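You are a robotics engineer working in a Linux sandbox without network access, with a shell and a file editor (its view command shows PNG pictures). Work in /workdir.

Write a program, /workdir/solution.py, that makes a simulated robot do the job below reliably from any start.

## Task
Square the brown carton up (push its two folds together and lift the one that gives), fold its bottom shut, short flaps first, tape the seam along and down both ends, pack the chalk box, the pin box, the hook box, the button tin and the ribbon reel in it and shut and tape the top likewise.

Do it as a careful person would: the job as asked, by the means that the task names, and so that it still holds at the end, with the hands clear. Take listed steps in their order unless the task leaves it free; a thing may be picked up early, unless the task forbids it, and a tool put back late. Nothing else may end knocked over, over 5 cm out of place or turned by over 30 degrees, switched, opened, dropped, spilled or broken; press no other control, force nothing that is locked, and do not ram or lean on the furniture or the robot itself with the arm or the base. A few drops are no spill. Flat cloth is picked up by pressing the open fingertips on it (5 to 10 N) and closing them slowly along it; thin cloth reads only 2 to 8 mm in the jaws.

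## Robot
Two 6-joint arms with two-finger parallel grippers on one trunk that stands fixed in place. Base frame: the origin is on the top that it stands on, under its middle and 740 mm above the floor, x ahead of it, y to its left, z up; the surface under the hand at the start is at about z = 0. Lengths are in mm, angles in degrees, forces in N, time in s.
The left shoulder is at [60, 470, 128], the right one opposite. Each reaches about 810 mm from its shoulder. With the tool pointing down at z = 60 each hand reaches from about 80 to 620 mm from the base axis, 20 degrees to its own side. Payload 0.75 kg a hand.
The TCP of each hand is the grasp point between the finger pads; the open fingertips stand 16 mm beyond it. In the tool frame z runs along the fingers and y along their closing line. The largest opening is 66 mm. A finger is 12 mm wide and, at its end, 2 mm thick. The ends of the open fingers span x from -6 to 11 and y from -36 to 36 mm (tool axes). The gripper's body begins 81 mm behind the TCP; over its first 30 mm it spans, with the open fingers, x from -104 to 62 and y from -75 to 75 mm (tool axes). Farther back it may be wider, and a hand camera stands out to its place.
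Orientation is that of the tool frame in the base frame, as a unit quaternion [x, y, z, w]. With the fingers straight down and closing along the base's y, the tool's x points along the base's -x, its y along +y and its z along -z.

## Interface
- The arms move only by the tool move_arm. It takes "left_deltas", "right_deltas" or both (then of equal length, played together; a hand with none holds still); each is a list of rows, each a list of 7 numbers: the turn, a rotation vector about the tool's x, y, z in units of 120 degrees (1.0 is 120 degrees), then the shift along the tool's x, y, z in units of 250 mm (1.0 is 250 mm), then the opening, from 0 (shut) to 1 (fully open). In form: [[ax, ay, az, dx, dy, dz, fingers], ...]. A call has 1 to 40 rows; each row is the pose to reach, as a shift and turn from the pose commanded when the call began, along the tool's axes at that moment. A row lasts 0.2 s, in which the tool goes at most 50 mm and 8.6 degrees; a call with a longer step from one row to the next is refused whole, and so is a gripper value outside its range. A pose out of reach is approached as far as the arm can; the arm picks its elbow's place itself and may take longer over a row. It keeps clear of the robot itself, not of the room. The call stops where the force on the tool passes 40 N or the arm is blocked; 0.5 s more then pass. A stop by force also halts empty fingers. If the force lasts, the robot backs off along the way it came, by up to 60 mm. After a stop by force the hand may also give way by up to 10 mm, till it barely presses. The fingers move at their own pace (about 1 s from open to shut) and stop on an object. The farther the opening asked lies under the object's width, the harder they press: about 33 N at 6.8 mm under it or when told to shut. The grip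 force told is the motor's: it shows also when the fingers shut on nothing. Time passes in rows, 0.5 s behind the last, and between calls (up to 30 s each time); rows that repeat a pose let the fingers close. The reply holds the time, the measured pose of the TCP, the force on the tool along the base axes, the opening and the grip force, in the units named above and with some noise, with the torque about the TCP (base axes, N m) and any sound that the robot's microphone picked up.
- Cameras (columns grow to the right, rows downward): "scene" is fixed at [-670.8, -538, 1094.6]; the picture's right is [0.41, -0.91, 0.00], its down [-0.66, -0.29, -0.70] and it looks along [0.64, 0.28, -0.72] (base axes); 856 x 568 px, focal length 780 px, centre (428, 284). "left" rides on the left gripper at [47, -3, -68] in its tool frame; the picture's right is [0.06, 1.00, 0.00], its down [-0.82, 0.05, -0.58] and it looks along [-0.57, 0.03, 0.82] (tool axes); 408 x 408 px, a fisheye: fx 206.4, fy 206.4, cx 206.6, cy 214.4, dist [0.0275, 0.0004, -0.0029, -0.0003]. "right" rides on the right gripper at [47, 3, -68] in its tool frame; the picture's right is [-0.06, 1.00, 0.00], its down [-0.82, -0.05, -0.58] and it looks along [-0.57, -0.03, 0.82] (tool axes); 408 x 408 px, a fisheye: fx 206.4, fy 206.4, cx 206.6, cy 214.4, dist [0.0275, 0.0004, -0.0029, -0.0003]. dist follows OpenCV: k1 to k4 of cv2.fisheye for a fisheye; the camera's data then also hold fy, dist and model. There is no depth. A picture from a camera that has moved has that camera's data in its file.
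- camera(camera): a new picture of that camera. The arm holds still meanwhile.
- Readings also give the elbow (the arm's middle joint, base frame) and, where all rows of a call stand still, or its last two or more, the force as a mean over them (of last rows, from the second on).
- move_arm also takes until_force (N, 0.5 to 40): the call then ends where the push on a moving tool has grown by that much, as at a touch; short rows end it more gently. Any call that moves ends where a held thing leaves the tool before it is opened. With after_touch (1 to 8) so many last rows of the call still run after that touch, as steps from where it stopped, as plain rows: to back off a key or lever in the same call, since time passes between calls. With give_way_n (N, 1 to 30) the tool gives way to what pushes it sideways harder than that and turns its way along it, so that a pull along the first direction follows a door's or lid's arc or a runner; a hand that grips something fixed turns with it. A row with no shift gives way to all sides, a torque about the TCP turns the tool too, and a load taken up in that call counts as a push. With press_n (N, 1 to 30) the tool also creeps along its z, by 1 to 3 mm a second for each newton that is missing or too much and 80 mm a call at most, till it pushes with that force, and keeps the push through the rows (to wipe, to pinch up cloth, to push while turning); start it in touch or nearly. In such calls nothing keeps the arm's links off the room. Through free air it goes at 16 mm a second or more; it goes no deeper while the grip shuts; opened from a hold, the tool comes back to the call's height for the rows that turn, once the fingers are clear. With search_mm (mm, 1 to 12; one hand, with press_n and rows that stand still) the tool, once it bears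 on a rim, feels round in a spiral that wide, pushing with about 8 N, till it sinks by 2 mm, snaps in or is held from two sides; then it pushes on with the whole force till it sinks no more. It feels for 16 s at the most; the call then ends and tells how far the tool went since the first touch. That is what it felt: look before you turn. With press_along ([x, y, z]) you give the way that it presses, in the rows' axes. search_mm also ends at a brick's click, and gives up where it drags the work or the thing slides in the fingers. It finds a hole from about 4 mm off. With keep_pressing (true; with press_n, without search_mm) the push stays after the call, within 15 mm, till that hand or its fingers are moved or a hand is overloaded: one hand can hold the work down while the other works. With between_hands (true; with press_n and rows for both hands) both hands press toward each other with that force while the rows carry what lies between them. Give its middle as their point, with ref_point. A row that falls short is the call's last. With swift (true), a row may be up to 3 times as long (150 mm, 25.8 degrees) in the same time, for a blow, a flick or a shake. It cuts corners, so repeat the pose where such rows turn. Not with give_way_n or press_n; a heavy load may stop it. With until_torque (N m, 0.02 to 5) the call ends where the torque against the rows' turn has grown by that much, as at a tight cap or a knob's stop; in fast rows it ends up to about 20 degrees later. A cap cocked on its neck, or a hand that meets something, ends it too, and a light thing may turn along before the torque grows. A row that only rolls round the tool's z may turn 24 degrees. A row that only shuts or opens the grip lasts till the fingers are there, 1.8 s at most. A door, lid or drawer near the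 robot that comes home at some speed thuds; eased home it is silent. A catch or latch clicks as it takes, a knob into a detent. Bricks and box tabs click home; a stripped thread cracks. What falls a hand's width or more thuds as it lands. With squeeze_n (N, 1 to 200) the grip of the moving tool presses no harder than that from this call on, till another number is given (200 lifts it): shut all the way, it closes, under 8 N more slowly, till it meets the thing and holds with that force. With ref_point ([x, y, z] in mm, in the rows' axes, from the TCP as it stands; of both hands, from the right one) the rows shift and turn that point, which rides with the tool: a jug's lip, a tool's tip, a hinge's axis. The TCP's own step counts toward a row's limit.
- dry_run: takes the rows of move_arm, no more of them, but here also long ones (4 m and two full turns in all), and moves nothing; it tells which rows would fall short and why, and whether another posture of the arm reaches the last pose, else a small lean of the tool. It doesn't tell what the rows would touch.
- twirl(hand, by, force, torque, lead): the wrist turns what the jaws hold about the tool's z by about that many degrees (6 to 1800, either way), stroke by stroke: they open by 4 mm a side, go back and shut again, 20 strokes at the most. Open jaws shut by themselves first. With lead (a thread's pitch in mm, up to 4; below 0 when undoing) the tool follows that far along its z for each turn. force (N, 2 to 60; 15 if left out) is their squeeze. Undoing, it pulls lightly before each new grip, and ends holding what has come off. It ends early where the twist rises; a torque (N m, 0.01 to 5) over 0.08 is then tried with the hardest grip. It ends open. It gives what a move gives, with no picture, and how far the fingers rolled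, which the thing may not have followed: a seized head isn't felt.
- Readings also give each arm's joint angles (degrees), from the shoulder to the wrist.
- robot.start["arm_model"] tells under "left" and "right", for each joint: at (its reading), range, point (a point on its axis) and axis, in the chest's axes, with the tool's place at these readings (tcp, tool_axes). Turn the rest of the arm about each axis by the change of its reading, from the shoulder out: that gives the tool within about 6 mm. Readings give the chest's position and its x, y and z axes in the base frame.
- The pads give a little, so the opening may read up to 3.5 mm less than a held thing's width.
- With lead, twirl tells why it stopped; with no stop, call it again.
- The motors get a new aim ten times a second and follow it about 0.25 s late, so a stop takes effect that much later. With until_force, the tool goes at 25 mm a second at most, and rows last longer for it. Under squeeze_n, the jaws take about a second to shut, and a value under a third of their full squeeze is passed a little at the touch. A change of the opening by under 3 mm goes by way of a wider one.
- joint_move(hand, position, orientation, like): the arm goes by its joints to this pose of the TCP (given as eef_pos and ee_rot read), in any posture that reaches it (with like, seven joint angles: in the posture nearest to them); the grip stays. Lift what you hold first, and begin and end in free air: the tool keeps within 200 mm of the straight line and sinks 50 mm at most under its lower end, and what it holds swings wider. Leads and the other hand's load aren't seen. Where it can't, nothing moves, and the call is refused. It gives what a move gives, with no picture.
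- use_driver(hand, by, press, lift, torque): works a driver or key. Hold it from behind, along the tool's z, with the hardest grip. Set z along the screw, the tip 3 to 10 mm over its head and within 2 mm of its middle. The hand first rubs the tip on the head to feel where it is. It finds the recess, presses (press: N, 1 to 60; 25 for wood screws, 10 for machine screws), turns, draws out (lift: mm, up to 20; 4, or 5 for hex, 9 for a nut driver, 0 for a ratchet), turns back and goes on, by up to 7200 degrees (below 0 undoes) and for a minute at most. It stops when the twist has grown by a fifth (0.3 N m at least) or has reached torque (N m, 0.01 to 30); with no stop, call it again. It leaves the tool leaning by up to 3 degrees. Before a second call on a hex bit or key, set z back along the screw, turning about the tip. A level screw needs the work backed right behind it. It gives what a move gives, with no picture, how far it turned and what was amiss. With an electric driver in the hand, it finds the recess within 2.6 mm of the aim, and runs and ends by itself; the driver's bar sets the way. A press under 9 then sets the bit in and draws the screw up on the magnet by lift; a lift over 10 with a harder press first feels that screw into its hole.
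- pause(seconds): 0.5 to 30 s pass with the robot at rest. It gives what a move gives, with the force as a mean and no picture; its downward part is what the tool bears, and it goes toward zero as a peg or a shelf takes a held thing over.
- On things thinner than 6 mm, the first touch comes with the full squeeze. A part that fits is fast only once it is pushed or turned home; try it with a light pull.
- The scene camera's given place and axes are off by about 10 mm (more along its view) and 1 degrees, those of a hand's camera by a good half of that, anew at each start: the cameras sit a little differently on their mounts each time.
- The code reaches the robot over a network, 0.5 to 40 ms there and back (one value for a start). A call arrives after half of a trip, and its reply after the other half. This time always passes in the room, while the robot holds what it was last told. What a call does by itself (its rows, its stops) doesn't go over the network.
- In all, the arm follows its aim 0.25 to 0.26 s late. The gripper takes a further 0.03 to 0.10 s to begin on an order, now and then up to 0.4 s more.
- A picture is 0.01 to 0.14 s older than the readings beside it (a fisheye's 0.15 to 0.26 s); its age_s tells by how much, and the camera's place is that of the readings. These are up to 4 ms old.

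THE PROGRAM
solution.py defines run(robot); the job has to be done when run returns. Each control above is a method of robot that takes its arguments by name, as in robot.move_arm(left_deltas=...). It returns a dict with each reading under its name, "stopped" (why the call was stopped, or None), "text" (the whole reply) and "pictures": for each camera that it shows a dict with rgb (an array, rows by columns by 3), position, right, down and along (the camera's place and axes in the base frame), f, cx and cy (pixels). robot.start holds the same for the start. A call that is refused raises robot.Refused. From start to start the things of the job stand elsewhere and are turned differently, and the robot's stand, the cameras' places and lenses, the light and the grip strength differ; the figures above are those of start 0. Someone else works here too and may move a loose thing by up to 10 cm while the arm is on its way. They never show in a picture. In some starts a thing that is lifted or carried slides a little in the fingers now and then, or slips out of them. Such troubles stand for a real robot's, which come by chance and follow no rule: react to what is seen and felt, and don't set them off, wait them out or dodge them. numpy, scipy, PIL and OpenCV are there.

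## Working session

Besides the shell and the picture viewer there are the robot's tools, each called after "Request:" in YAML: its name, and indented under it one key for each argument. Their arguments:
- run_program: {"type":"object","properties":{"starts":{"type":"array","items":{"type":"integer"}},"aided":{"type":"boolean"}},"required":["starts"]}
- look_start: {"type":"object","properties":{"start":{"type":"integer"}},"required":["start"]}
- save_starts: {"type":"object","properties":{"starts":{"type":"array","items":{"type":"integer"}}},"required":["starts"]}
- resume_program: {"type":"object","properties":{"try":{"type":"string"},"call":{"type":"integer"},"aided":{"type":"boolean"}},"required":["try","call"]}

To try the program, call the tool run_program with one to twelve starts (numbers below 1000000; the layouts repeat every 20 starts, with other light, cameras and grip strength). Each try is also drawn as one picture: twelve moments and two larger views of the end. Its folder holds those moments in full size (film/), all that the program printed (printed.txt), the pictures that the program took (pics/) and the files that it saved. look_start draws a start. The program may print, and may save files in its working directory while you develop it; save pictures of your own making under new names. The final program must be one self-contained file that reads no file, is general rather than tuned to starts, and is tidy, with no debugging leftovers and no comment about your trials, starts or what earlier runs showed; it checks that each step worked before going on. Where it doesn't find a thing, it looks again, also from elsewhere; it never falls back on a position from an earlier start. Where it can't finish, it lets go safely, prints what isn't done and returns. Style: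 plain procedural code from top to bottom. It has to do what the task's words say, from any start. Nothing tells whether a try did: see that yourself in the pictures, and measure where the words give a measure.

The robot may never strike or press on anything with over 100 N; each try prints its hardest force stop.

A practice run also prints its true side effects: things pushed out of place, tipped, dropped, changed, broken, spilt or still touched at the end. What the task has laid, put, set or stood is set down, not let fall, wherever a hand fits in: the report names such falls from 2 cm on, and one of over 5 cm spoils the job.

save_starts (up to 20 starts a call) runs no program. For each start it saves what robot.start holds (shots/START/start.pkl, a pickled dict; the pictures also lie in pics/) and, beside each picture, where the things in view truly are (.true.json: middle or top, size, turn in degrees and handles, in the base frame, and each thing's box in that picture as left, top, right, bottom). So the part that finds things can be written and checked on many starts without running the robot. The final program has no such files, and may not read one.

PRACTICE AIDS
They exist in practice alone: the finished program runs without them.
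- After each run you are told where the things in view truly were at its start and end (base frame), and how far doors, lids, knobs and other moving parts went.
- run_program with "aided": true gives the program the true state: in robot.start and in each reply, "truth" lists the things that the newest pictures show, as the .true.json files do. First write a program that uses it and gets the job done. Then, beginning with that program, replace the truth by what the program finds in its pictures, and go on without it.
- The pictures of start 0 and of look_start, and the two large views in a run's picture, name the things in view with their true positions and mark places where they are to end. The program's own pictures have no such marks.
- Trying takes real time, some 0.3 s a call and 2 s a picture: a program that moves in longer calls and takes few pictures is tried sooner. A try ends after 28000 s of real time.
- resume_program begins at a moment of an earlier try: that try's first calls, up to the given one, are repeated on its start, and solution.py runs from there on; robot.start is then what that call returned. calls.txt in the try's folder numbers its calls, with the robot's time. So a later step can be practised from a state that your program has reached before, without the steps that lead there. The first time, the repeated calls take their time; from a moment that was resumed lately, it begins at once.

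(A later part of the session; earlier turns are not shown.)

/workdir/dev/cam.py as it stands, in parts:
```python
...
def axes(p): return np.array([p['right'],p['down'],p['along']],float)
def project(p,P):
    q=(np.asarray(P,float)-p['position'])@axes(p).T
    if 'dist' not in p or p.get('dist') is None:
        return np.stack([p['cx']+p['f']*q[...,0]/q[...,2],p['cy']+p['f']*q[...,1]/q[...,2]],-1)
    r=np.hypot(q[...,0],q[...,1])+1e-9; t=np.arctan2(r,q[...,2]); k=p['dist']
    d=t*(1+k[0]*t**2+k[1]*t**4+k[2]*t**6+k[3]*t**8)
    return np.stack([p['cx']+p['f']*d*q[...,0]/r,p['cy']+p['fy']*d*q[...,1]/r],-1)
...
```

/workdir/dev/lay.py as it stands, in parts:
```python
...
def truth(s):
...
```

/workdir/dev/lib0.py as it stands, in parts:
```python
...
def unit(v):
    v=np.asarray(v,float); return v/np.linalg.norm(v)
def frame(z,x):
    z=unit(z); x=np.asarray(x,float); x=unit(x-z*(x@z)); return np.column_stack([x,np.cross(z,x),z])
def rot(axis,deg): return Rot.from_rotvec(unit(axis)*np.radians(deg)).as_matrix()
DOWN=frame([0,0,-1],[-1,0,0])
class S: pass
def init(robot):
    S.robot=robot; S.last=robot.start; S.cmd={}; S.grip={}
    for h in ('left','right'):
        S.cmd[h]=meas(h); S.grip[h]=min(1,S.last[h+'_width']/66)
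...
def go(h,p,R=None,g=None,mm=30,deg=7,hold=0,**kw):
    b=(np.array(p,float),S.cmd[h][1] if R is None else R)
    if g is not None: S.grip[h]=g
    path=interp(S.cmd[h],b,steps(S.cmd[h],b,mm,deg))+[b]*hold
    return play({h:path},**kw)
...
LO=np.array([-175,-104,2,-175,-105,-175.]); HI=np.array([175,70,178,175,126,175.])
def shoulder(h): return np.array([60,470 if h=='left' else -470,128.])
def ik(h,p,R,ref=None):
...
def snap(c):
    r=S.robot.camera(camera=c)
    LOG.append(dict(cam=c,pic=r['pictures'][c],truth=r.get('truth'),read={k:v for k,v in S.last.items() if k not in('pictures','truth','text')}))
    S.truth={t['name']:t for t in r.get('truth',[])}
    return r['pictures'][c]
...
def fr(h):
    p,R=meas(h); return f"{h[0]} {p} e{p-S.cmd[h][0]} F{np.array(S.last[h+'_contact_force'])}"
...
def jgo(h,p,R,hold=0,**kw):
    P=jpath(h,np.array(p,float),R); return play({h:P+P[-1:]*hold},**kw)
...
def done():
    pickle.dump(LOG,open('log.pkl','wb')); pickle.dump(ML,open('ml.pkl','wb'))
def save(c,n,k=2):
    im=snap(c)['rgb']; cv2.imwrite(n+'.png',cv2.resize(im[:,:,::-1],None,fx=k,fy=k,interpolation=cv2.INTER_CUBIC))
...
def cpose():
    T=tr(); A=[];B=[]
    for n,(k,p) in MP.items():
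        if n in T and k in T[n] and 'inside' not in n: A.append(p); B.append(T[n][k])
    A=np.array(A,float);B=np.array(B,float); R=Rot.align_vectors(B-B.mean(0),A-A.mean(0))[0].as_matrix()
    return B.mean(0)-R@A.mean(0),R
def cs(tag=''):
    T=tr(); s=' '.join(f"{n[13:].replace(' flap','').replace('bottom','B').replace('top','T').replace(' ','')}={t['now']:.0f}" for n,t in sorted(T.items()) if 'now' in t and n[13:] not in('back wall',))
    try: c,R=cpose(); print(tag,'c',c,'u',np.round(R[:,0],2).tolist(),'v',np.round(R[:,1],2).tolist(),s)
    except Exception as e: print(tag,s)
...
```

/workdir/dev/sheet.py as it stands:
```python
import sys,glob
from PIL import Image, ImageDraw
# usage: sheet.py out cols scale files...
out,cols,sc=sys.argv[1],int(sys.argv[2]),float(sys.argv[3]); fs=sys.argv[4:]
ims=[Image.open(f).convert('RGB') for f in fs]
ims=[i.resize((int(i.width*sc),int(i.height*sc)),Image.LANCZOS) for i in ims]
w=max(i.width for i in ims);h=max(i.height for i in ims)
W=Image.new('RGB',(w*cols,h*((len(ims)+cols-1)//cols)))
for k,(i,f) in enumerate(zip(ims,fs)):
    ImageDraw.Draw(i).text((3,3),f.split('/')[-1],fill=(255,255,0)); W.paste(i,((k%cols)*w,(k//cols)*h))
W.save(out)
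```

```bash
cd /workdir; python3 dev/lay.py | cut -c1-330 | head -8; python3 - <<'E'
import sys; sys.path.insert(0,'dev')
from lay import *
for s in range(20):
    T=truth(s); l=T.get('carton leaflet'); b=T.get('trimmings board'); g=T.get('red tape gun'); c=T['brown carton inside']
    print(s,'leaf',l and (l['centre'],l['size'],l['yaw']),'board',b and (b['centre'][:2],b['yaw']),'cart',c['top'][:2],c['yaw'],[ (n[:6],t['centre'][:2]) for n,t in T.items() if any(k in n for k in('shirt','shorts','cloth'))])
E
```

```text
{'name': 'trimmings board', 'centre': [229.0, 104.0, 6.0], 'size': [270.0, 200.0, 12.0], 'yaw': 80.0, 'tilt': 0, 'foot_top_z': [0.0, 12.0]} {'name': 'brown carton', 'centre': [188.0, -310.0, 2.0], 'size': [220.0, 91.0, 4.0], 'yaw': -82.0, 'tilt': 0, 'foot_top_z': [0.0, 4.0]} {'name': 'red tape gun', 'centre': [153.0, -637.0, 29.
{'name': 'brown carton inside', 'top': [103.0, -241.0, 79.0], 'size': [208.0, 138.0], 'yaw': -78.0}
{'name': 'brown carton back top flap', 'centre': [255.0, -363.0, 11.0], 'handles': [[284.0, -356.0, 11.0]], 'axis': [-0.21, 0.98, 0.0], 'pivot': [218.0, -370.0, 11.0], 'now': 0.0}
{'name': 'brown carton back wall', 'centre': [173.0, -380.0, 11.0], 'axis': [-0.98, -0.21, 0.0], 'pivot': [196.0, -488.0, 9.0], 'now': 178.0}
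{'name': 'brown carton front top flap', 'centre': [224.0, -216.0, 2.0], 'handles': [[253.0, -210.0, 2.0]], 'axis': [0.21, -0.98, 0.0], 'pivot': [187.0, -224.0, 2.0], 'now': 0.0}
{'name': 'brown carton left top flap', 'centre': [213.0, -182.0, 8.0], 'handles': [[242.0, -176.0, 8.0]], 'axis': [-0.21, 0.98, -0.03], 'pivot': [176.0, -190.0, 8.0], 'now': 0.0}
{'name': 'brown carton left wall', 'centre': [135.0, -199.0, 8.0], 'axis': [-0.98, -0.21, 0.0], 'pivot': [150.0, -272.0, 9.0], 'now': 2.0}
{'name': 'brown carton back bottom flap', 'centre': [91.0, -397.0, 11.0], 'handles': [[69.0, -438.0, 11.0]], 'axis': [0.21, -0.98, 0.0], 'pivot': [128.0, -389.0, 11.0], 'now': 0.0}
0 leaf ([502.0, -362.0, 133.0], [420.0, 193.0, 265.0], -103.0) board None cart [117.0, -301.0] -89.0 [('purple', [465.0, 284.0])]
1 leaf ([473.0, -330.0, 133.0], [420.0, 193.0, 265.0], -87.0) board ([288.0, 53.0], 170.0) cart [103.0, -241.0] -78.0 [('purple', [464.0, 284.0])]
2 leaf ([460.0, -323.0, 133.0], [420.0, 193.0, 265.0], -90.0) board ([245.0, 114.0], -90.0) cart [85.0, -275.0] -107.0 []
3 leaf ([456.0, -359.0, 133.0], [420.0, 193.0, 265.0], -93.0) board None cart [78.0, -288.0] -83.0 [('purple', [464.0, 284.0])]
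4 leaf ([482.0, -365.0, 133.0], [420.0, 193.0, 265.0], -86.0) board ([229.0, 104.0], 80.0) cart [149.0, -316.0] -82.0 [('purple', [464.0, 284.0])]
5 leaf ([475.0, -335.0, 133.0], [420.0, 193.0, 265.0], -94.0) board None cart [83.0, -274.0] -66.0 [('purple', [465.0, 284.0])]
6 leaf ([417.0, -362.0, 133.0], [420.0, 193.0, 265.0], -90.0) board None cart [48.0, -261.0] -104.0 [('purple', [415.0, 334.0]), ('orange', [593.0, -644.0])]
7 leaf ([402.0, -312.0, 133.0], [420.0, 193.0, 265.0], -85.0) board ([191.0, 83.0], -101.0) cart [31.0, -212.0] -111.0 [('green ', [583.0, 54.0]), ('purple', [414.0, 334.0])]
8 leaf ([477.0, -279.0, 133.0], [420.0, 193.0, 265.0], -109.0) board ([178.0, 134.0], -86.0) cart [83.0, -236.0] -78.0 [('green ', [633.0, 54.0]), ('purple', [464.0, 334.0])]
9 leaf ([420.0, -295.0, 133.0], [420.0, 193.0, 265.0], -90.0) board ([168.0, 222.0], -111.0) cart [99.0, -287.0] -84.0 [('green ', [583.0, 54.0]), ('purple', [415.0, 334.0])]
10 leaf ([475.0, -375.0, 133.0], [420.0, 193.0, 265.0], -85.0) board ([216.0, 10.0], 171.0) cart [167.0, -312.0] -112.0 [('purple', [464.0, 284.0])]
11 leaf ([470.0, -345.0, 133.0], [420.0, 193.0, 265.0], -90.0) board ([234.0, 153.0], 91.0) cart [99.0, -251.0] -92.0 [('green ', [633.0, 4.0]), ('purple', [465.0, 284.0])]
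12 leaf ([484.0, -352.0, 133.0], [420.0, 193.0, 265.0], -79.0) board ([212.0, 119.0], -98.0) cart [96.0, -221.0] -98.0 [('purple', [465.0, 284.0])]
13 leaf ([507.0, -350.0, 133.0], [420.0, 193.0, 265.0], -72.0) board ([223.0, 35.0], -173.0) cart [147.0, -279.0] -106.0 [('purple', [464.0, 284.0])]
14 leaf ([458.0, -360.0, 133.0], [420.0, 193.0, 265.0], -95.0) board ([264.0, 16.0], 16.0) cart [111.0, -287.0] -82.0 [('purple', [464.0, 284.0]), ('green ', [633.0, 4.0])]
15 leaf ([436.0, -271.0, 133.0], [420.0, 193.0, 265.0], -81.0) board None cart [22.0, -232.0] -99.0 [('purple', [414.0, 334.0])]
16 leaf ([506.0, -325.0, 133.0], [420.0, 193.0, 265.0], -89.0) board ([288.0, 58.0], -82.0) cart [224.0, -319.0] -138.0 [('purple', [465.0, 284.0])]
17 leaf ([498.0, -362.0, 133.0], [420.0, 193.0, 265.0], -87.0) board ([298.0, 6.0], -170.0) cart [90.0, -268.0] -71.0 [('purple', [465.0, 284.0])]
18 leaf ([502.0, -334.0, 133.0], [420.0, 193.0, 265.0], -93.0) board ([265.0, 57.0], 178.0) cart [148.0, -169.0] -107.0 [('purple', [465.0, 284.0]), ('green ', [633.0, 4.0])]
19 leaf ([495.0, -329.0, 133.0], [420.0, 193.0, 265.0], -99.0) board ([219.0, 67.0], 98.0) cart [64.0, -299.0] -91.0 [('purple', [465.0, 284.0]), ('green ', [633.0, 4.0])]
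```

View /workdir/dev/a.png

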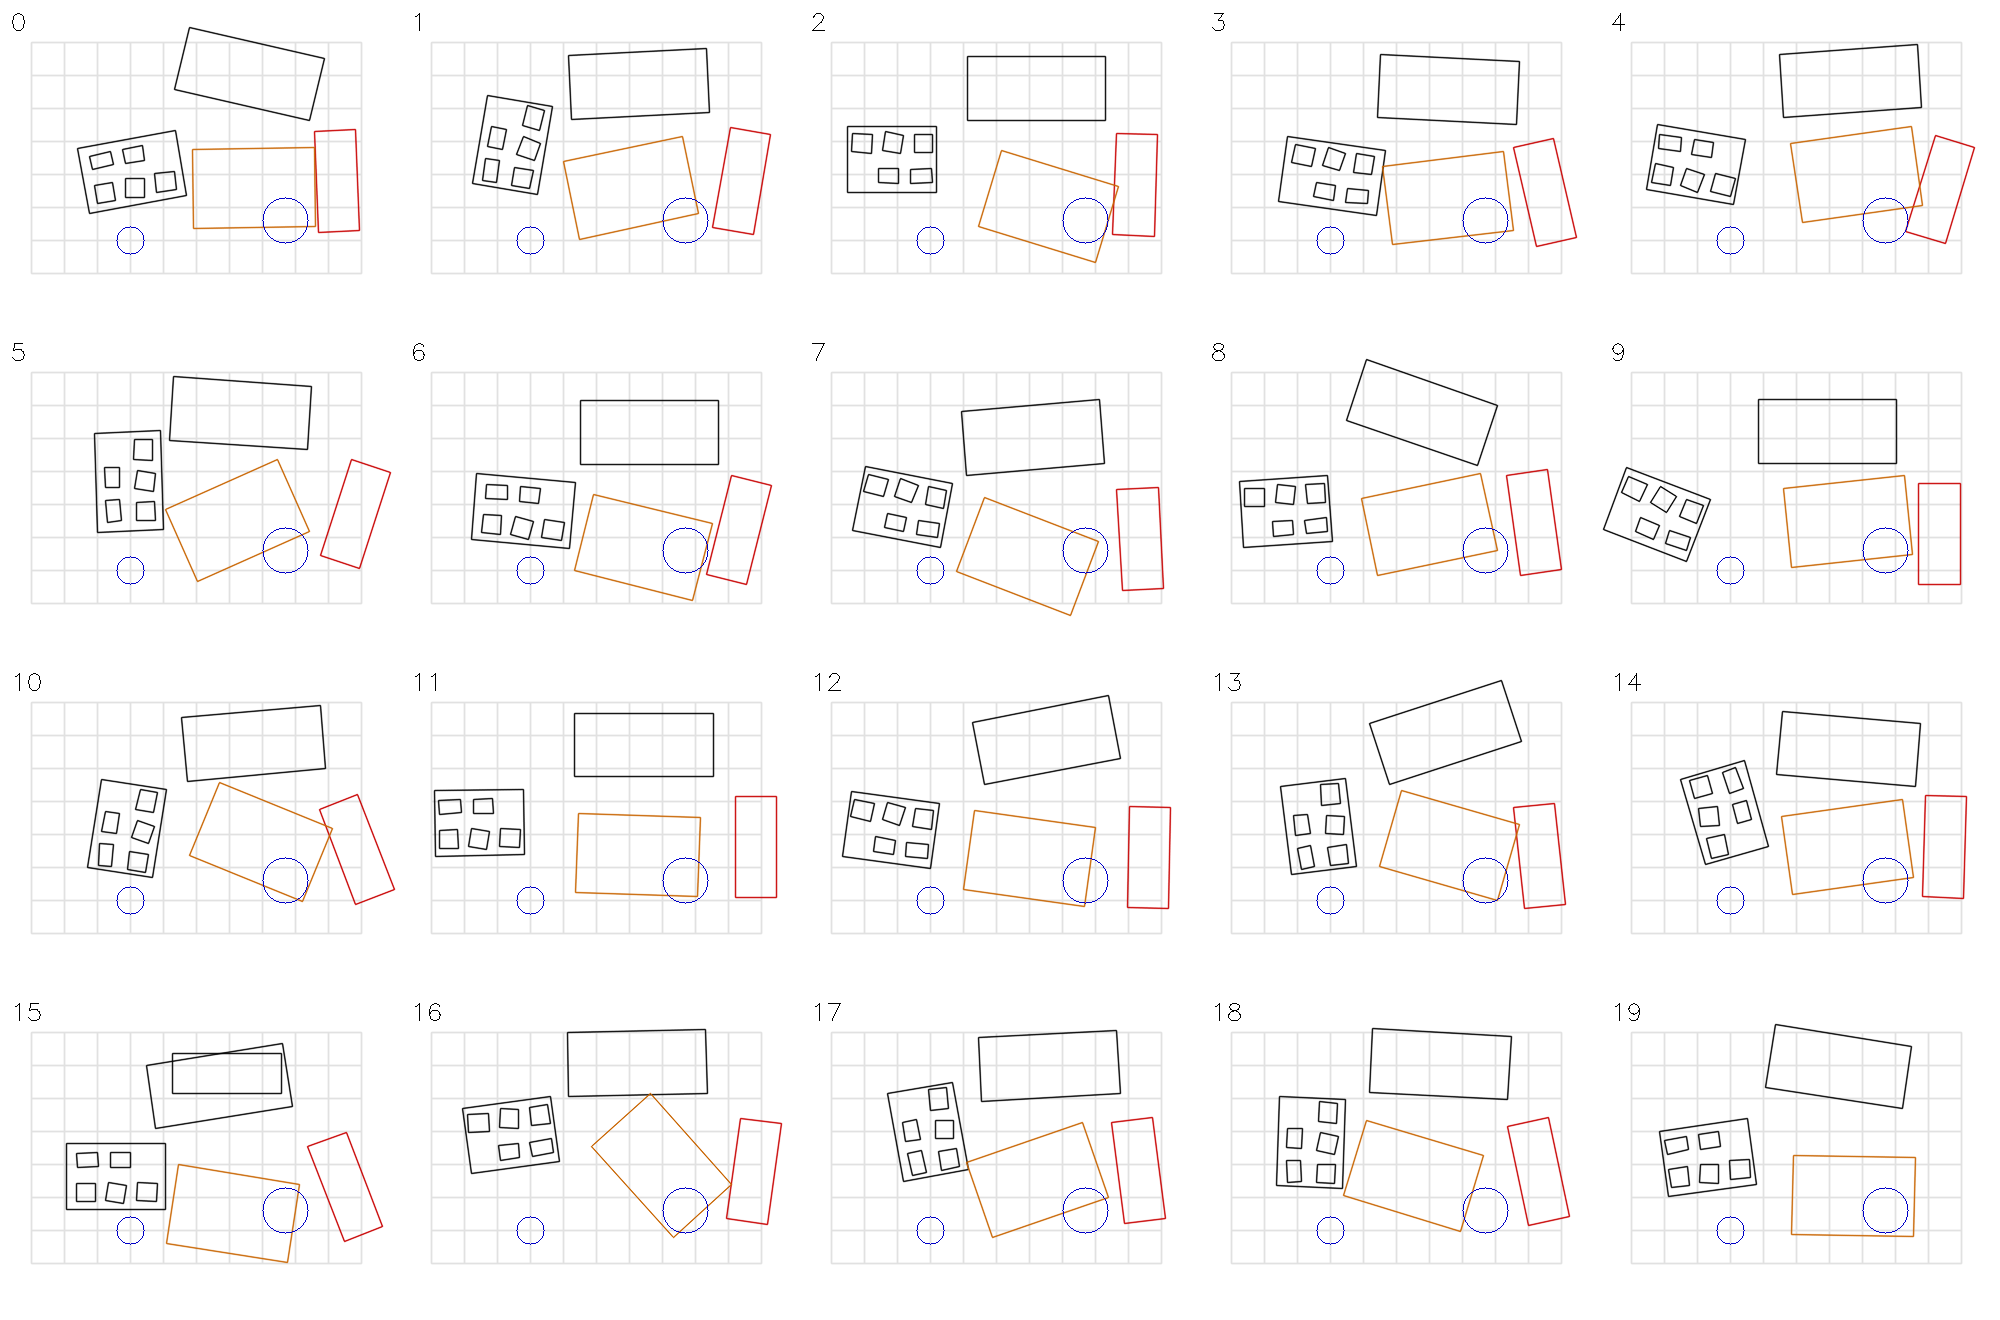

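```bash
cd /workdir; cat > dev/e13.py <<'E'
def sframe():
    c,C=cpose(); a=C[:,0]*[1,1,0]; a=unit(a)*np.sign(a[0]); return c*[1,1,0],a,np.cross(Z,a)
def run(robot):
    init(robot); S.grip['left']=0; S.grip['right']=1
    jgo('left',[200,250,300],DOWN)
    go('right',S.cmd['right'][0]+[0,-60,60]); snap('scene'); S.last=robot.pause(seconds=0.5); cs()
    c,C=cpose(); u,v,w=C.T
    t=np.radians(20)
    zc=np.array([0,np.cos(t),-np.sin(t)])
    Rt=frame(zc,[1,0,0]); pt=np.array([0,-45.5,77])-zc*55
    def P(c,C): return c+C@pt,C@Rt
    p,R=P(c,C); p=p-w*10
    jgo('right',p-R[:,2]*50+[0,-120,40],R); go('right',p-R[:,2]*50); go('right',p,hold=1); print(fr('right'))
    go('right',p+w*10,g=0,mm=3,hold=4); print(fr('right'),S.last['right_width']); cs()
    c1=np.array([220,-95,150])
    for k in range(1,7):
        a=min(1,k/4); b=max(0,(k-2)/4)
        Ck=rot(Z,-92*b)@rot(u,-90*a)@C
        low=120*abs(Ck[2,1])+79*abs(Ck[2,2])
        ck=c+(c1-c)*k/6; ck[2]=low+25
        go('right',*P(ck,Ck),mm=20,deg=6); cs()
    ck[2]=122; go('right',*P(ck,Ck),mm=10,hold=2); cs()
    go('right',S.cmd['right'][0],g=0.6,hold=5); cs()
    go('right',S.cmd['right'][0]-S.cmd['right'][1][:,2]*80); cs()
    save('scene','s2',1)
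    c,a,b=sframe()
    R=frame(-Z,-a); S.grip['right']=0
    h=c-a*110+Z*162
    def Q(th,r): th=np.radians(th); return h+r*(Z*np.cos(th)+a*np.sin(th))+Z*16
    jgo('right',Q(-25,62)+Z*60,R); go('right',Q(-25,62))
    for th in (-10,0,10,20,30):
        go('right',Q(th,62),mm=6,hold=1); cs(str(th))
    go('right',Q(-25,62),mm=6); cs()
    done()
E
cat dev/lib0.py dev/e13.py > solution.py
```

```text
(no output)
```

Request:
resume_program:
  try: "runs/026_start11"
  call: 50
  aided: true

```text
start 11: the program ran to its end; ended at 127 s after 26 calls; force stops 1, the hardest at 43 N; side effects: none; picture: runs/029_start11/film.png
truly, at the start (base frame, mm): brown carton middle [138.0, -253.0, 2.0], turned -92.0 degrees; chalk box middle [188.0, 60.0, 26.0], turned 87.0 degrees; brown carton inside top [99.0, -251.0, 79.0], turned -92.0 degrees; pin box middle [282.0, 242.0, 23.0], turned 95.0 degrees; hook box middle [284.0, 142.0, 25.0], turned 91.0 degrees; button tin middle [184.0, 246.0, 26.0], turned 91.0 degrees; ribbon reel middle [184.0, 154.0, 26.0], turned 81.0 degrees; carton leaflet middle [470.0, -345.0, 133.0], turned -90.0 degrees; trimmings board middle [234.0, 153.0, 6.0], turned 91.0 degrees; brown carton front top flap middle [222.0, -256.0, 2.0], turned to 0.0 degrees (shut 90.0, open 0.0); brown carton left top flap middle [220.0, -221.0, 8.0], turned to 0.0 degrees (shut 90.0, open 0.0); brown carton back top flap middle [216.0, -406.0, 11.0], turned to 0.0 degrees (shut 90.0, open 0.0); brown carton left wall middle [140.0, -217.0, 8.0], turned to 2.0 degrees (shut 90.0, open 0.0); brown carton back wall middle [132.0, -402.0, 11.0], turned to 178.0 degrees (shut 90.0, open 0.0); green t-shirt middle [633.0, 4.0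, 29.0]; purple shorts middle [465.0, 284.0, 22.0]
truly, at the end (base frame, mm): brown carton middle [245.0, 38.0, 122.0], turned -179.0 degrees; chalk box middle [186.0, 98.0, 26.0], turned 92.0 degrees; brown carton inside top [247.0, -39.0, 161.0], turned -179.0 degrees; pin box middle [281.0, 265.0, 23.0], turned 95.0 degrees; hook box middle [291.0, 166.0, 25.0], turned 94.0 degrees; button tin middle [183.0, 268.0, 26.0], turned 92.0 degrees; ribbon reel middle [183.0, 176.0, 26.0], turned 82.0 degrees; brown carton right bottom flap middle [130.0, -41.0, 201.0], turned to 1.4 degrees (shut 90.0, open 0.0); brown carton right wall middle [129.0, -41.0, 122.0], turned to 84.8 degrees (shut 90.0, open 0.0); brown carton back bottom flap middle [235.0, -116.0, 205.0], turned to -1.3 degrees (shut 90.0, open 0.0); brown carton front bottom flap middle [245.0, 38.0, 205.0], turned to 0.0 degrees (shut 90.0, open 0.0); brown carton right top flap middle [129.0, -41.0, 42.0], turned to -0.0 degrees (shut 90.0, open 0.0); brown carton back wall middle [235.0, -116.0, 122.0], turned to 95.2 degrees (shut 90.0, open 0.0); brown carton back top flap middle [235.0, -115.0, 38.0], turned to 0.6 degrees (shut 90.0, open 0.0); brown carton front top flap middle [245.0, 37.0, 38.0], turned to 1.0 degrees (shut 90.0, open 0.0); brown carton left bottom flap middle [352.0, -37.0, 201.0], turned to 0.2 degrees (shut 90.0, open 0.0)
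truly, parts that move: brown carton front top flap turns from 90 (shut) to 0 (open) degrees: 0 at the start, 0 to 1 on the way, 1 at the end; brown carton left top flap turns from 90 (shut) to 0 (open) degrees: 0 at the start, 0 to 1 on the way, 1 at the end; brown carton back top flap turns from 90 (shut) to 0 (open) degrees: 0 at the start, -0.2 to 0.6 on the way, 0.6 at the end; brown carton left wall turns from 90 (shut) to 0 (open) degrees: 2 at the start, 2 to 90.1 on the way, 85.4 at the end; brown carton back wall turns from 90 (shut) to 0 (open) degrees: 178 at the start, 89.9 to 178 on the way, 95.2 at the end; brown carton right wall turns from 90 (shut) to 0 (open) degrees: 90.1 at the start, 84.8 to 90.1 on the way, 84.8 at the end; brown carton right bottom flap turns from 90 (shut) to 0 (open) degrees: 0 at the start, 0 to 3.2 on the way, 1.4 at the end; brown carton right top flap turns from 90 (shut) to 0 (open) degrees: -0 at the start, -0 to -0 on the way, -0 at the end
ow 5 (row 5: the arm would meet the robot's body; short by 22.0 mm and 0.0 degrees)
r [151.8 -84.8 165.5] e[-0.4 -3.2  1. ] F[ 0.6 -3.2  0.2]
r [151.2 -81.7 172.3] e[-1.  -0.1 -2.2] F[ 0.4 -0.1  1. ] 3.9
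 c [250.  -77.   81.7] u [0.03, -1.0, 0.02] v [1.0, 0.03, -0.03] backB=-10 backT=-0 frontB=0 leftB=0 leftT=1 leftwall=90 rightB=0 rightT=-0 rightwall=90
 c [231.4 -81.3 136.1] u [0.07, -1.0, 0.05] v [0.83, 0.03, -0.55] backB=-6 backT=-0 frontB=0 leftB=0 leftwall=86 rightB=0 rightT=-0 rightwall=86
 c [219.5 -89.6 170.5] u [0.09, -1.0, 0.04] v [0.48, 0.01, -0.88] backB=-2 backT=-0 frontB=0 leftB=0 leftwall=86 rightB=0 rightT=-0 rightwall=86
 c [215.3 -86.9 176.3] u [-0.29, -0.96, 0.02] v [0.09, -0.05, -1.0] backB=-2 backT=-0 frontB=0 leftB=0 leftwall=86 rightB=0 rightT=-0 rightwall=86
 c [216.4 -86.6 152. ] u [-0.64, -0.77, 0.02] v [-0.23, 0.17, -0.96] backB=-2 backT=-0 frontB=0 leftB=0 leftwall=86 rightB=0 rightT=-0 rightwall=86
 c [213.  -82.8 157.2] u [-0.89, -0.46, 0.01] v [-0.14, 0.26, -0.95] backB=-2 backT=-0 frontB=0 leftB=0 leftwall=86 rightB=0 rightT=-0 rightwall=86
 c [210.7 -80.6 159.6] u [-1.0, -0.08, 0.0] v [-0.03, 0.3, -0.95] backB=-2 backT=-0 frontB=0 leftB=0 leftwall=86 rightB=0 rightT=-0 rightwall=86
 c [212.1 -79.8 140.3] u [-1.0, -0.07, 0.0] v [-0.02, 0.3, -0.95] backB=-2 backT=-0 frontB=0 leftB=0 leftwall=86 rightB=0 rightT=-0 rightwall=86
 c [212.5 -70.3 135.8] u [-1.0, -0.06, 0.01] v [-0.02, 0.22, -0.98] backB=-2 backT=0 frontB=0 leftB=0 leftwall=86 rightB=0 rightT=-0 rightwall=86
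 c [207.5 -38.4 121.7] u [-1.0, 0.0, 0.0] v [-0.0, 0.0, -1.0] backB=-1 backT=1 frontB=0 leftB=0 leftwall=85 rightB=0 rightwall=85
-10 c [208.  -39.3 121.6] u [-1.0, 0.01, 0.0] v [-0.0, -0.0, -1.0] backB=-1 backT=1 frontB=0 frontT=1 leftB=0 rightB=0 rightT=-0 rightwall=85
0 c [212.7 -39.3 121.6] u [-1.0, 0.01, 0.0] v [-0.0, -0.0, -1.0] backB=-1 backT=1 frontB=0 frontT=1 leftB=0 rightB=1 rightT=-0 rightwall=85
10 c [222.  -39.8 121.6] u [-1.0, 0.01, 0.0] v [-0.0, -0.0, -1.0] backB=-1 backT=1 frontB=0 frontT=1 leftB=0 rightB=2 rightT=-0 rightwall=85
20 c [231.  -40.3 121.6] u [-1.0, 0.01, 0.0] v [-0.0, -0.0, -1.0] backB=-1 backT=1 frontB=0 frontT=1 leftB=0 rightB=3 rightT=-0 rightwall=85
30 c [240.3 -39.8 121.6] u [-1.0, 0.02, 0.0] v [-0.0, -0.0, -1.0] backB=-1 backT=1 frontB=0 frontT=1 leftB=0 rightB=3 rightT=-0 rightwall=85
 c [240.3 -39.8 121.6] u [-1.0, 0.02, 0.0] v [-0.0, -0.0, -1.0] backB=-1 backT=1 frontB=0 frontT=1 leftB=0 rightB=1 rightT=-0 rightwall=85
```

```bash
cd /workdir; head -8 runs/029_start11/printed.txt | cut -c1-250; cat runs/029_start11/calls.txt | tail -28 | cut -c1-120; python3 dev/sheet.py dev/a.png 4 0.5 runs/029_start11/film/*.png
```

```text
 c [249.3 -78.9  78.6] u [0.03, -1.0, 0.0] v [1.0, 0.03, -0.0] backB=0 backT=-0 leftwall=90 rightB=0 rightT=-0 rightwall=90
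STOPPED stopped in row 5 (right hand): the force on the tool passed its limit at 43 N (the readings are from after the
  note: right hand out of reach, approached as far as the arm can: row 5 (row 5: the arm would meet the robot's body; short by 22.0 mm and 0.0 degrees)
r [151.8 -84.8 165.5] e[-0.4 -3.2  1. ] F[ 0.6 -3.2  0.2]
r [151.2 -81.7 172.3] e[-1.  -0.1 -2.2] F[ 0.4 -0.1  1. ] 3.9
 c [250.  -77.   81.7] u [0.03, -1.0, 0.02] v [1.0, 0.03, -0.03] backB=-10 backT=-0 frontB=0 leftB=0 leftT=1 leftwall=90 rightB=0 rightT=-0 rightwall=90
 c [231.4 -81.3 136.1] u [0.07, -1.0, 0.05] v [0.83, 0.03, -0.55] backB=-6 backT=-0 frontB=0 leftB=0 leftwall=86 rightB=0 rightT=-0 rightwall=86
 c [219.5 -89.6 170.5] u [0.09, -1.0, 0.04] v [0.48, 0.01, -0.88] backB=-2 backT=-0 frontB=0 leftB=0 leftwall=86 rightB=0 rightT=-0 rightwall=86
49 84.0 s move_arm
50 87.5 s pause
51 89.6 s move_arm
52 90.8 s move_arm
53 90.8 s camera
54 91.8 s pause
55 95.6 s move_arm
56 97.9 s move_arm
57 99.3 s move_arm
58 101.4 s move_arm
59 103.2 s move_arm
60 104.5 s move_arm
61 106.3 s move_arm
62 108.1 s move_arm
63 109.4 s move_arm
64 110.7 s move_arm
65 112.3 s move_arm
66 114.6 s move_arm
67 115.8 s move_arm
68 115.8 s camera
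69 117.8 s move_arm
70 118.9 s move_arm
71 120.3 s move_arm
72 121.4 s move_arm
73 122.5 s move_arm
74 123.7 s move_arm
75 124.8 s move_arm
76 127.3 s move_arm
```

View /workdir/dev/a.png

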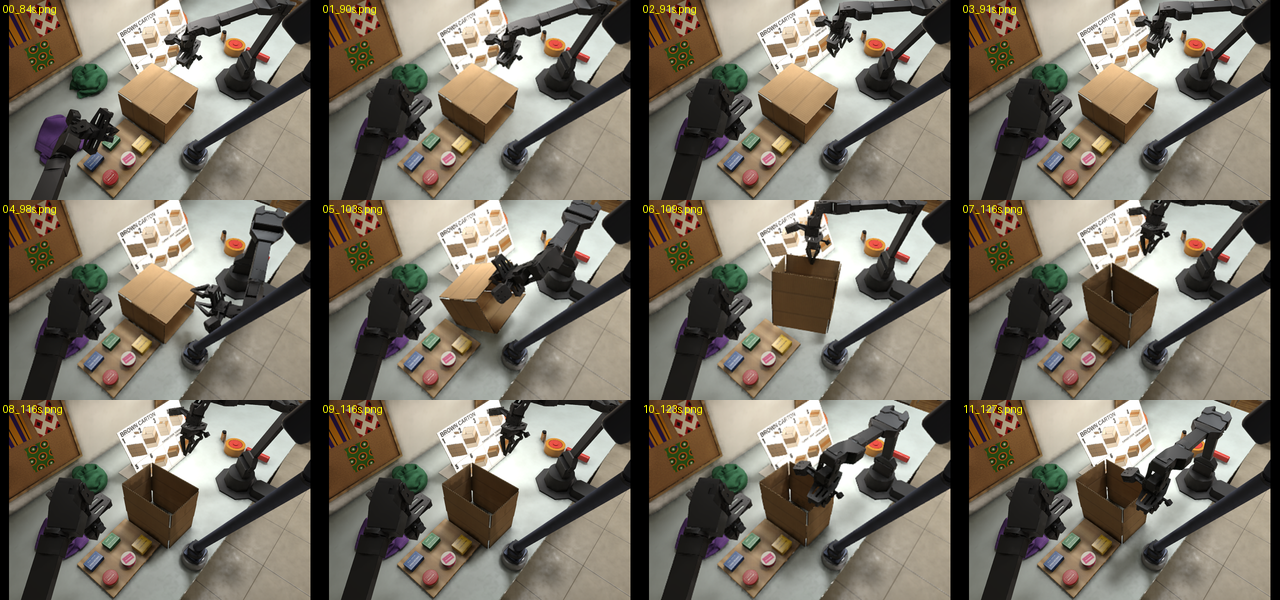

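```bash
cd /workdir; python3 - <<'E'
import pickle,numpy as np,cv2,sys
sys.path.insert(0,'dev'); from cam import *
ims=[]
for s in (0,11,7,16):
    st=pickle.load(open(f'shots/{s}/start.pkl','rb')); p=st['pictures']['scene']
    im=p['rgb'][:,:,::-1].copy()
    for z in range(0,700,50):
        cv2.circle(im,tuple(project(p,[0,0,z]).astype(int)),3,(0,0,255),-1)
    for q in ([220,-40,0],[220,-40,166],[60,470,0],[60,-470,0]): cv2.circle(im,tuple(project(p,q).astype(int)),4,(0,255,0),-1)
    ims.append(cv2.resize(im,None,fx=.75,fy=.75))
for s in range(20):
    p=pickle.load(open(f'shots/{s}/start.pkl','rb'))['pictures']['scene']; print(s,np.round(p['position']),np.round(p['along'],2),round(p['f']))
cv2.imwrite('dev/a.png',np.vstack([np.hstack(ims[:2]),np.hstack(ims[2:])]))
E
```

```text
0 [-671. -538. 1095.] [ 0.64  0.28 -0.72] 780
1 [-194. -222. 1082.] [ 0.41  0.12 -0.9 ] 628
2 [-233.  285.  844.] [ 0.47 -0.45 -0.76] 734
3 [-453. -622.  756.] [ 0.64  0.45 -0.62] 780
4 [-218.  318.  815.] [ 0.49 -0.41 -0.77] 780
5 [-247. -502.  983.] [ 0.48  0.35 -0.8 ] 634
6 [-277. -556.  956.] [ 0.45  0.39 -0.81] 568
7 [-462.  363. 1092.] [ 0.51 -0.41 -0.75] 780
8 [-474. -457.  689.] [ 0.63  0.45 -0.63] 691
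9 [-416.  472. 1183.] [ 0.42 -0.42 -0.81] 780
10 [-357.  365.  962.] [ 0.58 -0.34 -0.74] 716
11 [-140.  385.  862.] [ 0.39 -0.47 -0.79] 649
12 [-263.  355.  816.] [ 0.47 -0.49 -0.73] 780
13 [-635.  324.  882.] [ 0.67 -0.43 -0.61] 780
14 [-94. 289. 779.] [ 0.31 -0.59 -0.75] 640
15 [-268. -785. 1226.] [ 0.31  0.46 -0.83] 780
16 [ -40. -920.  631.] [ 0.3   0.75 -0.59] 634
17 [-116.  336.  729.] [ 0.43 -0.58 -0.69] 732
18 [-54. 282. 834.] [ 0.28 -0.49 -0.83] 602
19 [-270. -496.  849.] [ 0.47  0.36 -0.81] 752
```

View /workdir/dev/a.png

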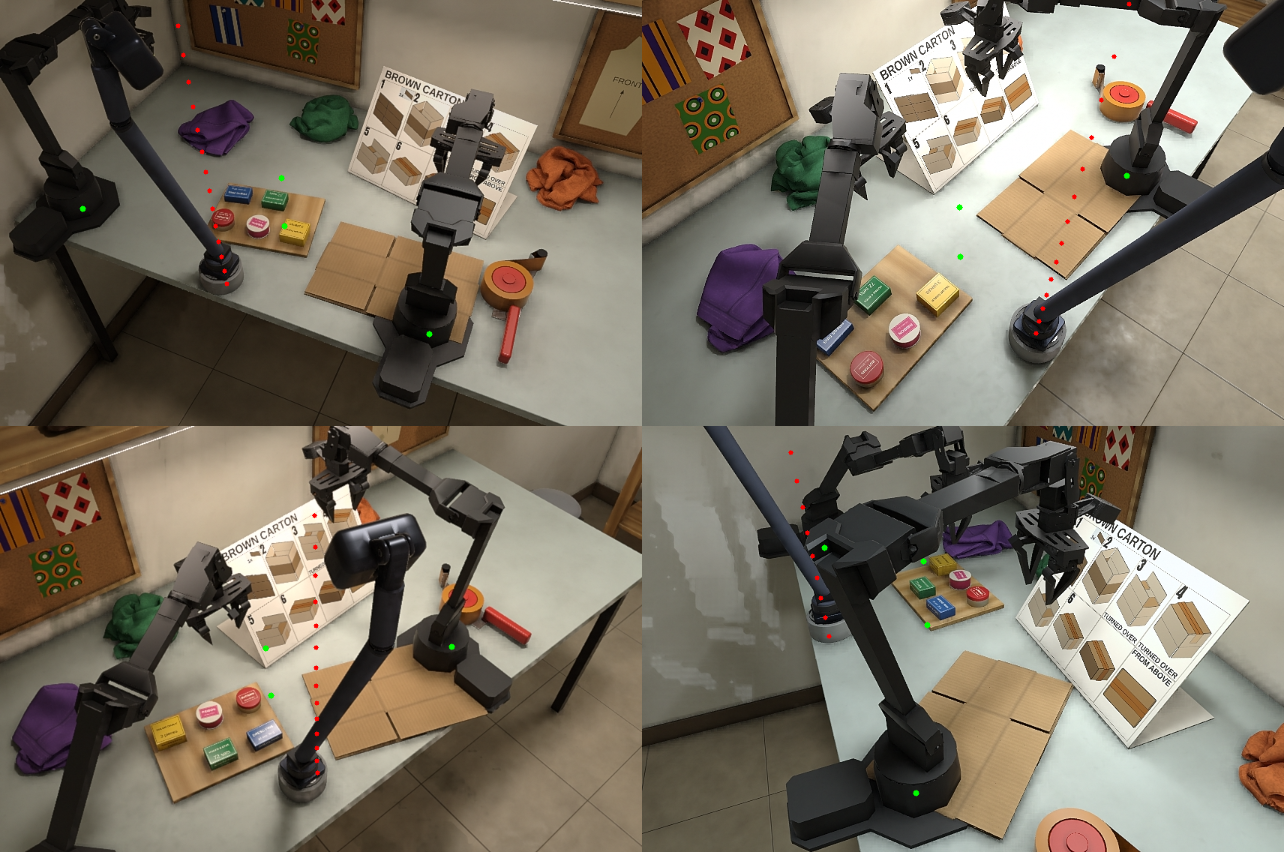

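```bash
cd /workdir; python3 - <<'E'
import pickle,numpy as np,cv2,sys
sys.path.insert(0,'dev'); from cam import *
P={s:pickle.load(open(f'shots/{s}/start.pkl','rb'))['pictures']['scene'] for s in (0,7)}
def ray(s,uv):
    p=P[s]; d=axes(p).T@[(uv[0]/.75-p['cx'])/p['f'],(uv[1]/.75-p['cy'])/p['f'],1]; return np.array(p['position']),d/np.linalg.norm(d)
def tri(*r):
    A=sum(np.eye(3)-np.outer(d,d) for o,d in r); b=sum((np.eye(3)-np.outer(d,d))@o for o,d in r); return np.linalg.solve(A,b)
print(tri(ray(0,(217,252)),ray(7,(306,334))),tri(ray(0,(122,118)),ray(7,(383,215))))
E
```

```text
[ 8.29412415 24.81355405 84.52403144] [-149.89217257   18.0777231   568.6331931 ]
```

```bash
cd /workdir
cat > dev/col.py <<'E'
import numpy as np,sys
sys.path.insert(0,'/workdir/dev')
from lib0 import *
from scipy.spatial import cKDTree
def box(x,y,z,s=8):
    g=[np.linspace(a,b,max(2,int((b-a)/s)+1)) for a,b in (x,y,z)]
    P=np.stack(np.meshgrid(*g,indexing='ij'),-1); m=np.ones(P.shape[:3],bool); m[1:-1,1:-1,1:-1]=False
    return P[m]
def handpts(op=0,fingers=True):
    B=[box((-18,18),(-75,75),(-111,-81)),box((-28,28),(-30,30),(-200,-111)),box((-104,-18),(-21,21),(-130,-81)),box((32,62),(-15,15),(-83,-53))]
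    if fingers:
        for z in np.arange(-81,17,8):
            t=2+min(16-z,60)*0.44; w=6+min(16-z,60)*0.27
            for s in (1,-1): B.append(np.array([[x,s*(op/2+y),z] for x in (-w,0,w) for y in (0,t)]))
    return np.vstack(B)
def tube(a,b,r,s=12):
    d=unit(b-a); e=unit(np.cross(d,[0.3,0.5,0.8])); f=np.cross(d,e); L=np.linalg.norm(b-a)
    return np.array([a+d*t+r*(e*np.cos(k)+f*np.sin(k)) for t in np.arange(0,L,s) for k in np.arange(0,6.28,0.6)])
def armpts(h,p,R,op=0,fingers=True):
    q=ik(h,p,R); H=p+handpts(op,fingers)@R.T
    if q is None: return H,None
    s=-1 if h=='left' else 1; A=rot([0,0,1],s*q[0])@rot([0,1,0],q[1]); e=shoulder(h)+A@[60,0,300]
    return np.vstack([H,tube(e,p-R[:,2]*L3,32),tube(shoulder(h),e,32)]),q
POLE=np.vstack([tube(np.array([8,15,60.]),np.array([-150,15,570.]),25),tube(np.array([0,0,0.]),np.array([0,0,90.]),48)])
def dist(A,B): return cKDTree(A).query(B)[0].min()
def margin(q): return -99 if q is None else min((q-LO).min(),(HI-q).min(),abs(q[4])+5)
E
cat > dev/t1.py <<'E'
from col import *
res=[]
for sg in (1,-1):
  for psi in (0,20,35,50):
    for t in (10,20,30):
      for uo in (0,30):
        worst=999; wm=999; qq=[]
        for cx in (160,230):
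            c=np.array([cx,-100,79.]); C=np.column_stack([-Y,X,Z])
            zc=np.array([-np.sin(np.radians(psi))*np.cos(np.radians(t)),np.cos(np.radians(psi))*np.cos(np.radians(t)),-np.sin(np.radians(t))])
            Rt=frame(zc,[sg,0,0]); pt=np.array([uo,-100,83])
            P=[(c+C@pt-C@zc*50,C@Rt)]
            for k in range(0,7):
                a=min(1,k/4); b=max(0,(k-1)/5)
                Ck=rot(Z,-115*b)@rot(-Y,-90*a)@C
                ck=c+(np.array([220,-40,0])-c)*k/6; ck[2]=120*abs(Ck[2,1])+79*abs(Ck[2,2])+20*(k>0)
                Rk=Ck@rot([1,0,0],t*min(1,k/3))@Rt
                P.append((ck+Ck@pt,Rk))
            for p,R in P:
                A,q=armpts('right',p,R,30); worst=min(worst,dist(A,POLE)); wm=min(wm,margin(q)); qq.append(q)
        res.append((sg,psi,t,uo,round(worst),round(wm),qq[1],qq[7]))
for r in res:
    if r[4]>25 and r[5]>10: print(*r)
E
cd dev; python3 t1.py
```

```text
1 20 10 30 50 27 [124.1  11.5 123.8 -72.9  92.6  50.6] [ 84.8   6.9  81.3 -18.9  97.7 108.3]
1 20 20 30 48 29 [122.6   6.6 122.4 -66.7  86.8  47.7] [ 84.5   6.4  81.8 -18.2  96.8 108.3]
1 20 30 30 45 30 [120.1   2.5 120.5 -59.5  81.6  43.7] [ 83.8   5.8  82.2 -16.9  96.  107.9]
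1 35 10 0 54 28 [122.1   7.8 129.5 -85.3  80.7  53.6] [ 87.1   7.3  85.2 -32.7  98.5 111. ]
1 35 10 30 83 25 [125.3   4.1 134.8 -83.1  82.7  55.5] [ 91.    9.7  82.  -32.1 101.3 113.9]
1 35 20 0 46 30 [120.4   3.  127.4 -77.3  73.8  51.2] [ 86.7   5.9  86.4 -31.7  96.3 111.7]
1 35 20 30 76 27 [123.5  -1.1 132.7 -75.7  75.8  52.9] [ 90.7   8.3  83.3 -31.2  99.1 114.7]
1 35 30 0 40 32 [117.6  -0.7 124.5 -67.6  68.2  46.8] [ 85.8   4.6  87.3 -29.6  94.3 111.5]
1 35 30 30 70 29 [120.5  -5.2 129.8 -66.6  70.1  48.5] [ 89.8   6.8  84.3 -29.2  96.9 114.7]
1 50 10 0 80 25 [120.    0.3 140.  -99.2  69.6  61.9] [ 92.4   9.9  88.3 -45.4 101.3 118.5]
1 50 10 30 69 21 [123.7  -3.7 145.1 -96.5  72.1  62.7] [ 96.   12.7  84.3 -44.5 104.7 120.2]
1 50 20 0 76 28 [118.1  -4.9 137.1 -88.9  60.7  60.2] [ 92.2   7.3  90.5 -44.3  97.5 121.4]
1 50 20 30 78 25 [121.6  -9.5 142.2 -86.8  63.2  60.8] [ 95.9  10.1  86.8 -43.5 100.8 123.4]
1 50 30 0 66 32 [115.1  -8.3 133.2 -75.6  54.2  54.2] [ 91.2   4.8  92.  -41.7  93.8 121.9]
1 50 30 30 91 29 [118.2 -13.3 138.2 -74.3  56.6  55.1] [ 95.1   7.5  88.5 -41.   97.  124.3]
-1 20 10 30 80 11 [ 124.1   11.5  123.8  -72.9   92.6 -129.4] [ 84.8   6.9  81.3 -18.9  97.7 -71.7]
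-1 35 10 0 69 14 [ 122.1    7.8  129.5  -85.3   80.7 -126.4] [ 87.1   7.3  85.2 -32.7  98.5 -69. ]
-1 35 10 30 62 16 [ 125.3    4.1  134.8  -83.1   82.7 -124.5] [ 91.    9.7  82.  -32.1 101.3 -66.1]
-1 35 20 0 67 12 [ 120.4    3.   127.4  -77.3   73.8 -128.8] [ 86.7   5.9  86.4 -31.7  96.3 -68.3]
-1 35 20 30 65 12 [ 123.5   -1.1  132.7  -75.7   75.8 -127.1] [ 90.7   8.3  83.3 -31.2  99.1 -65.3]
-1 50 10 0 73 20 [ 120.     0.3  140.   -99.2   69.6 -118.1] [ 92.4   9.9  88.3 -45.4 101.3 -61.5]
-1 50 10 30 45 21 [ 123.7   -3.7  145.1  -96.5   72.1 -117.3] [ 96.   12.7  84.3 -44.5 104.7 -59.8]
-1 50 20 0 77 11 [ 118.1   -4.9  137.1  -88.9   60.7 -119.8] [ 92.2   7.3  90.5 -44.3  97.5 -58.6]
```

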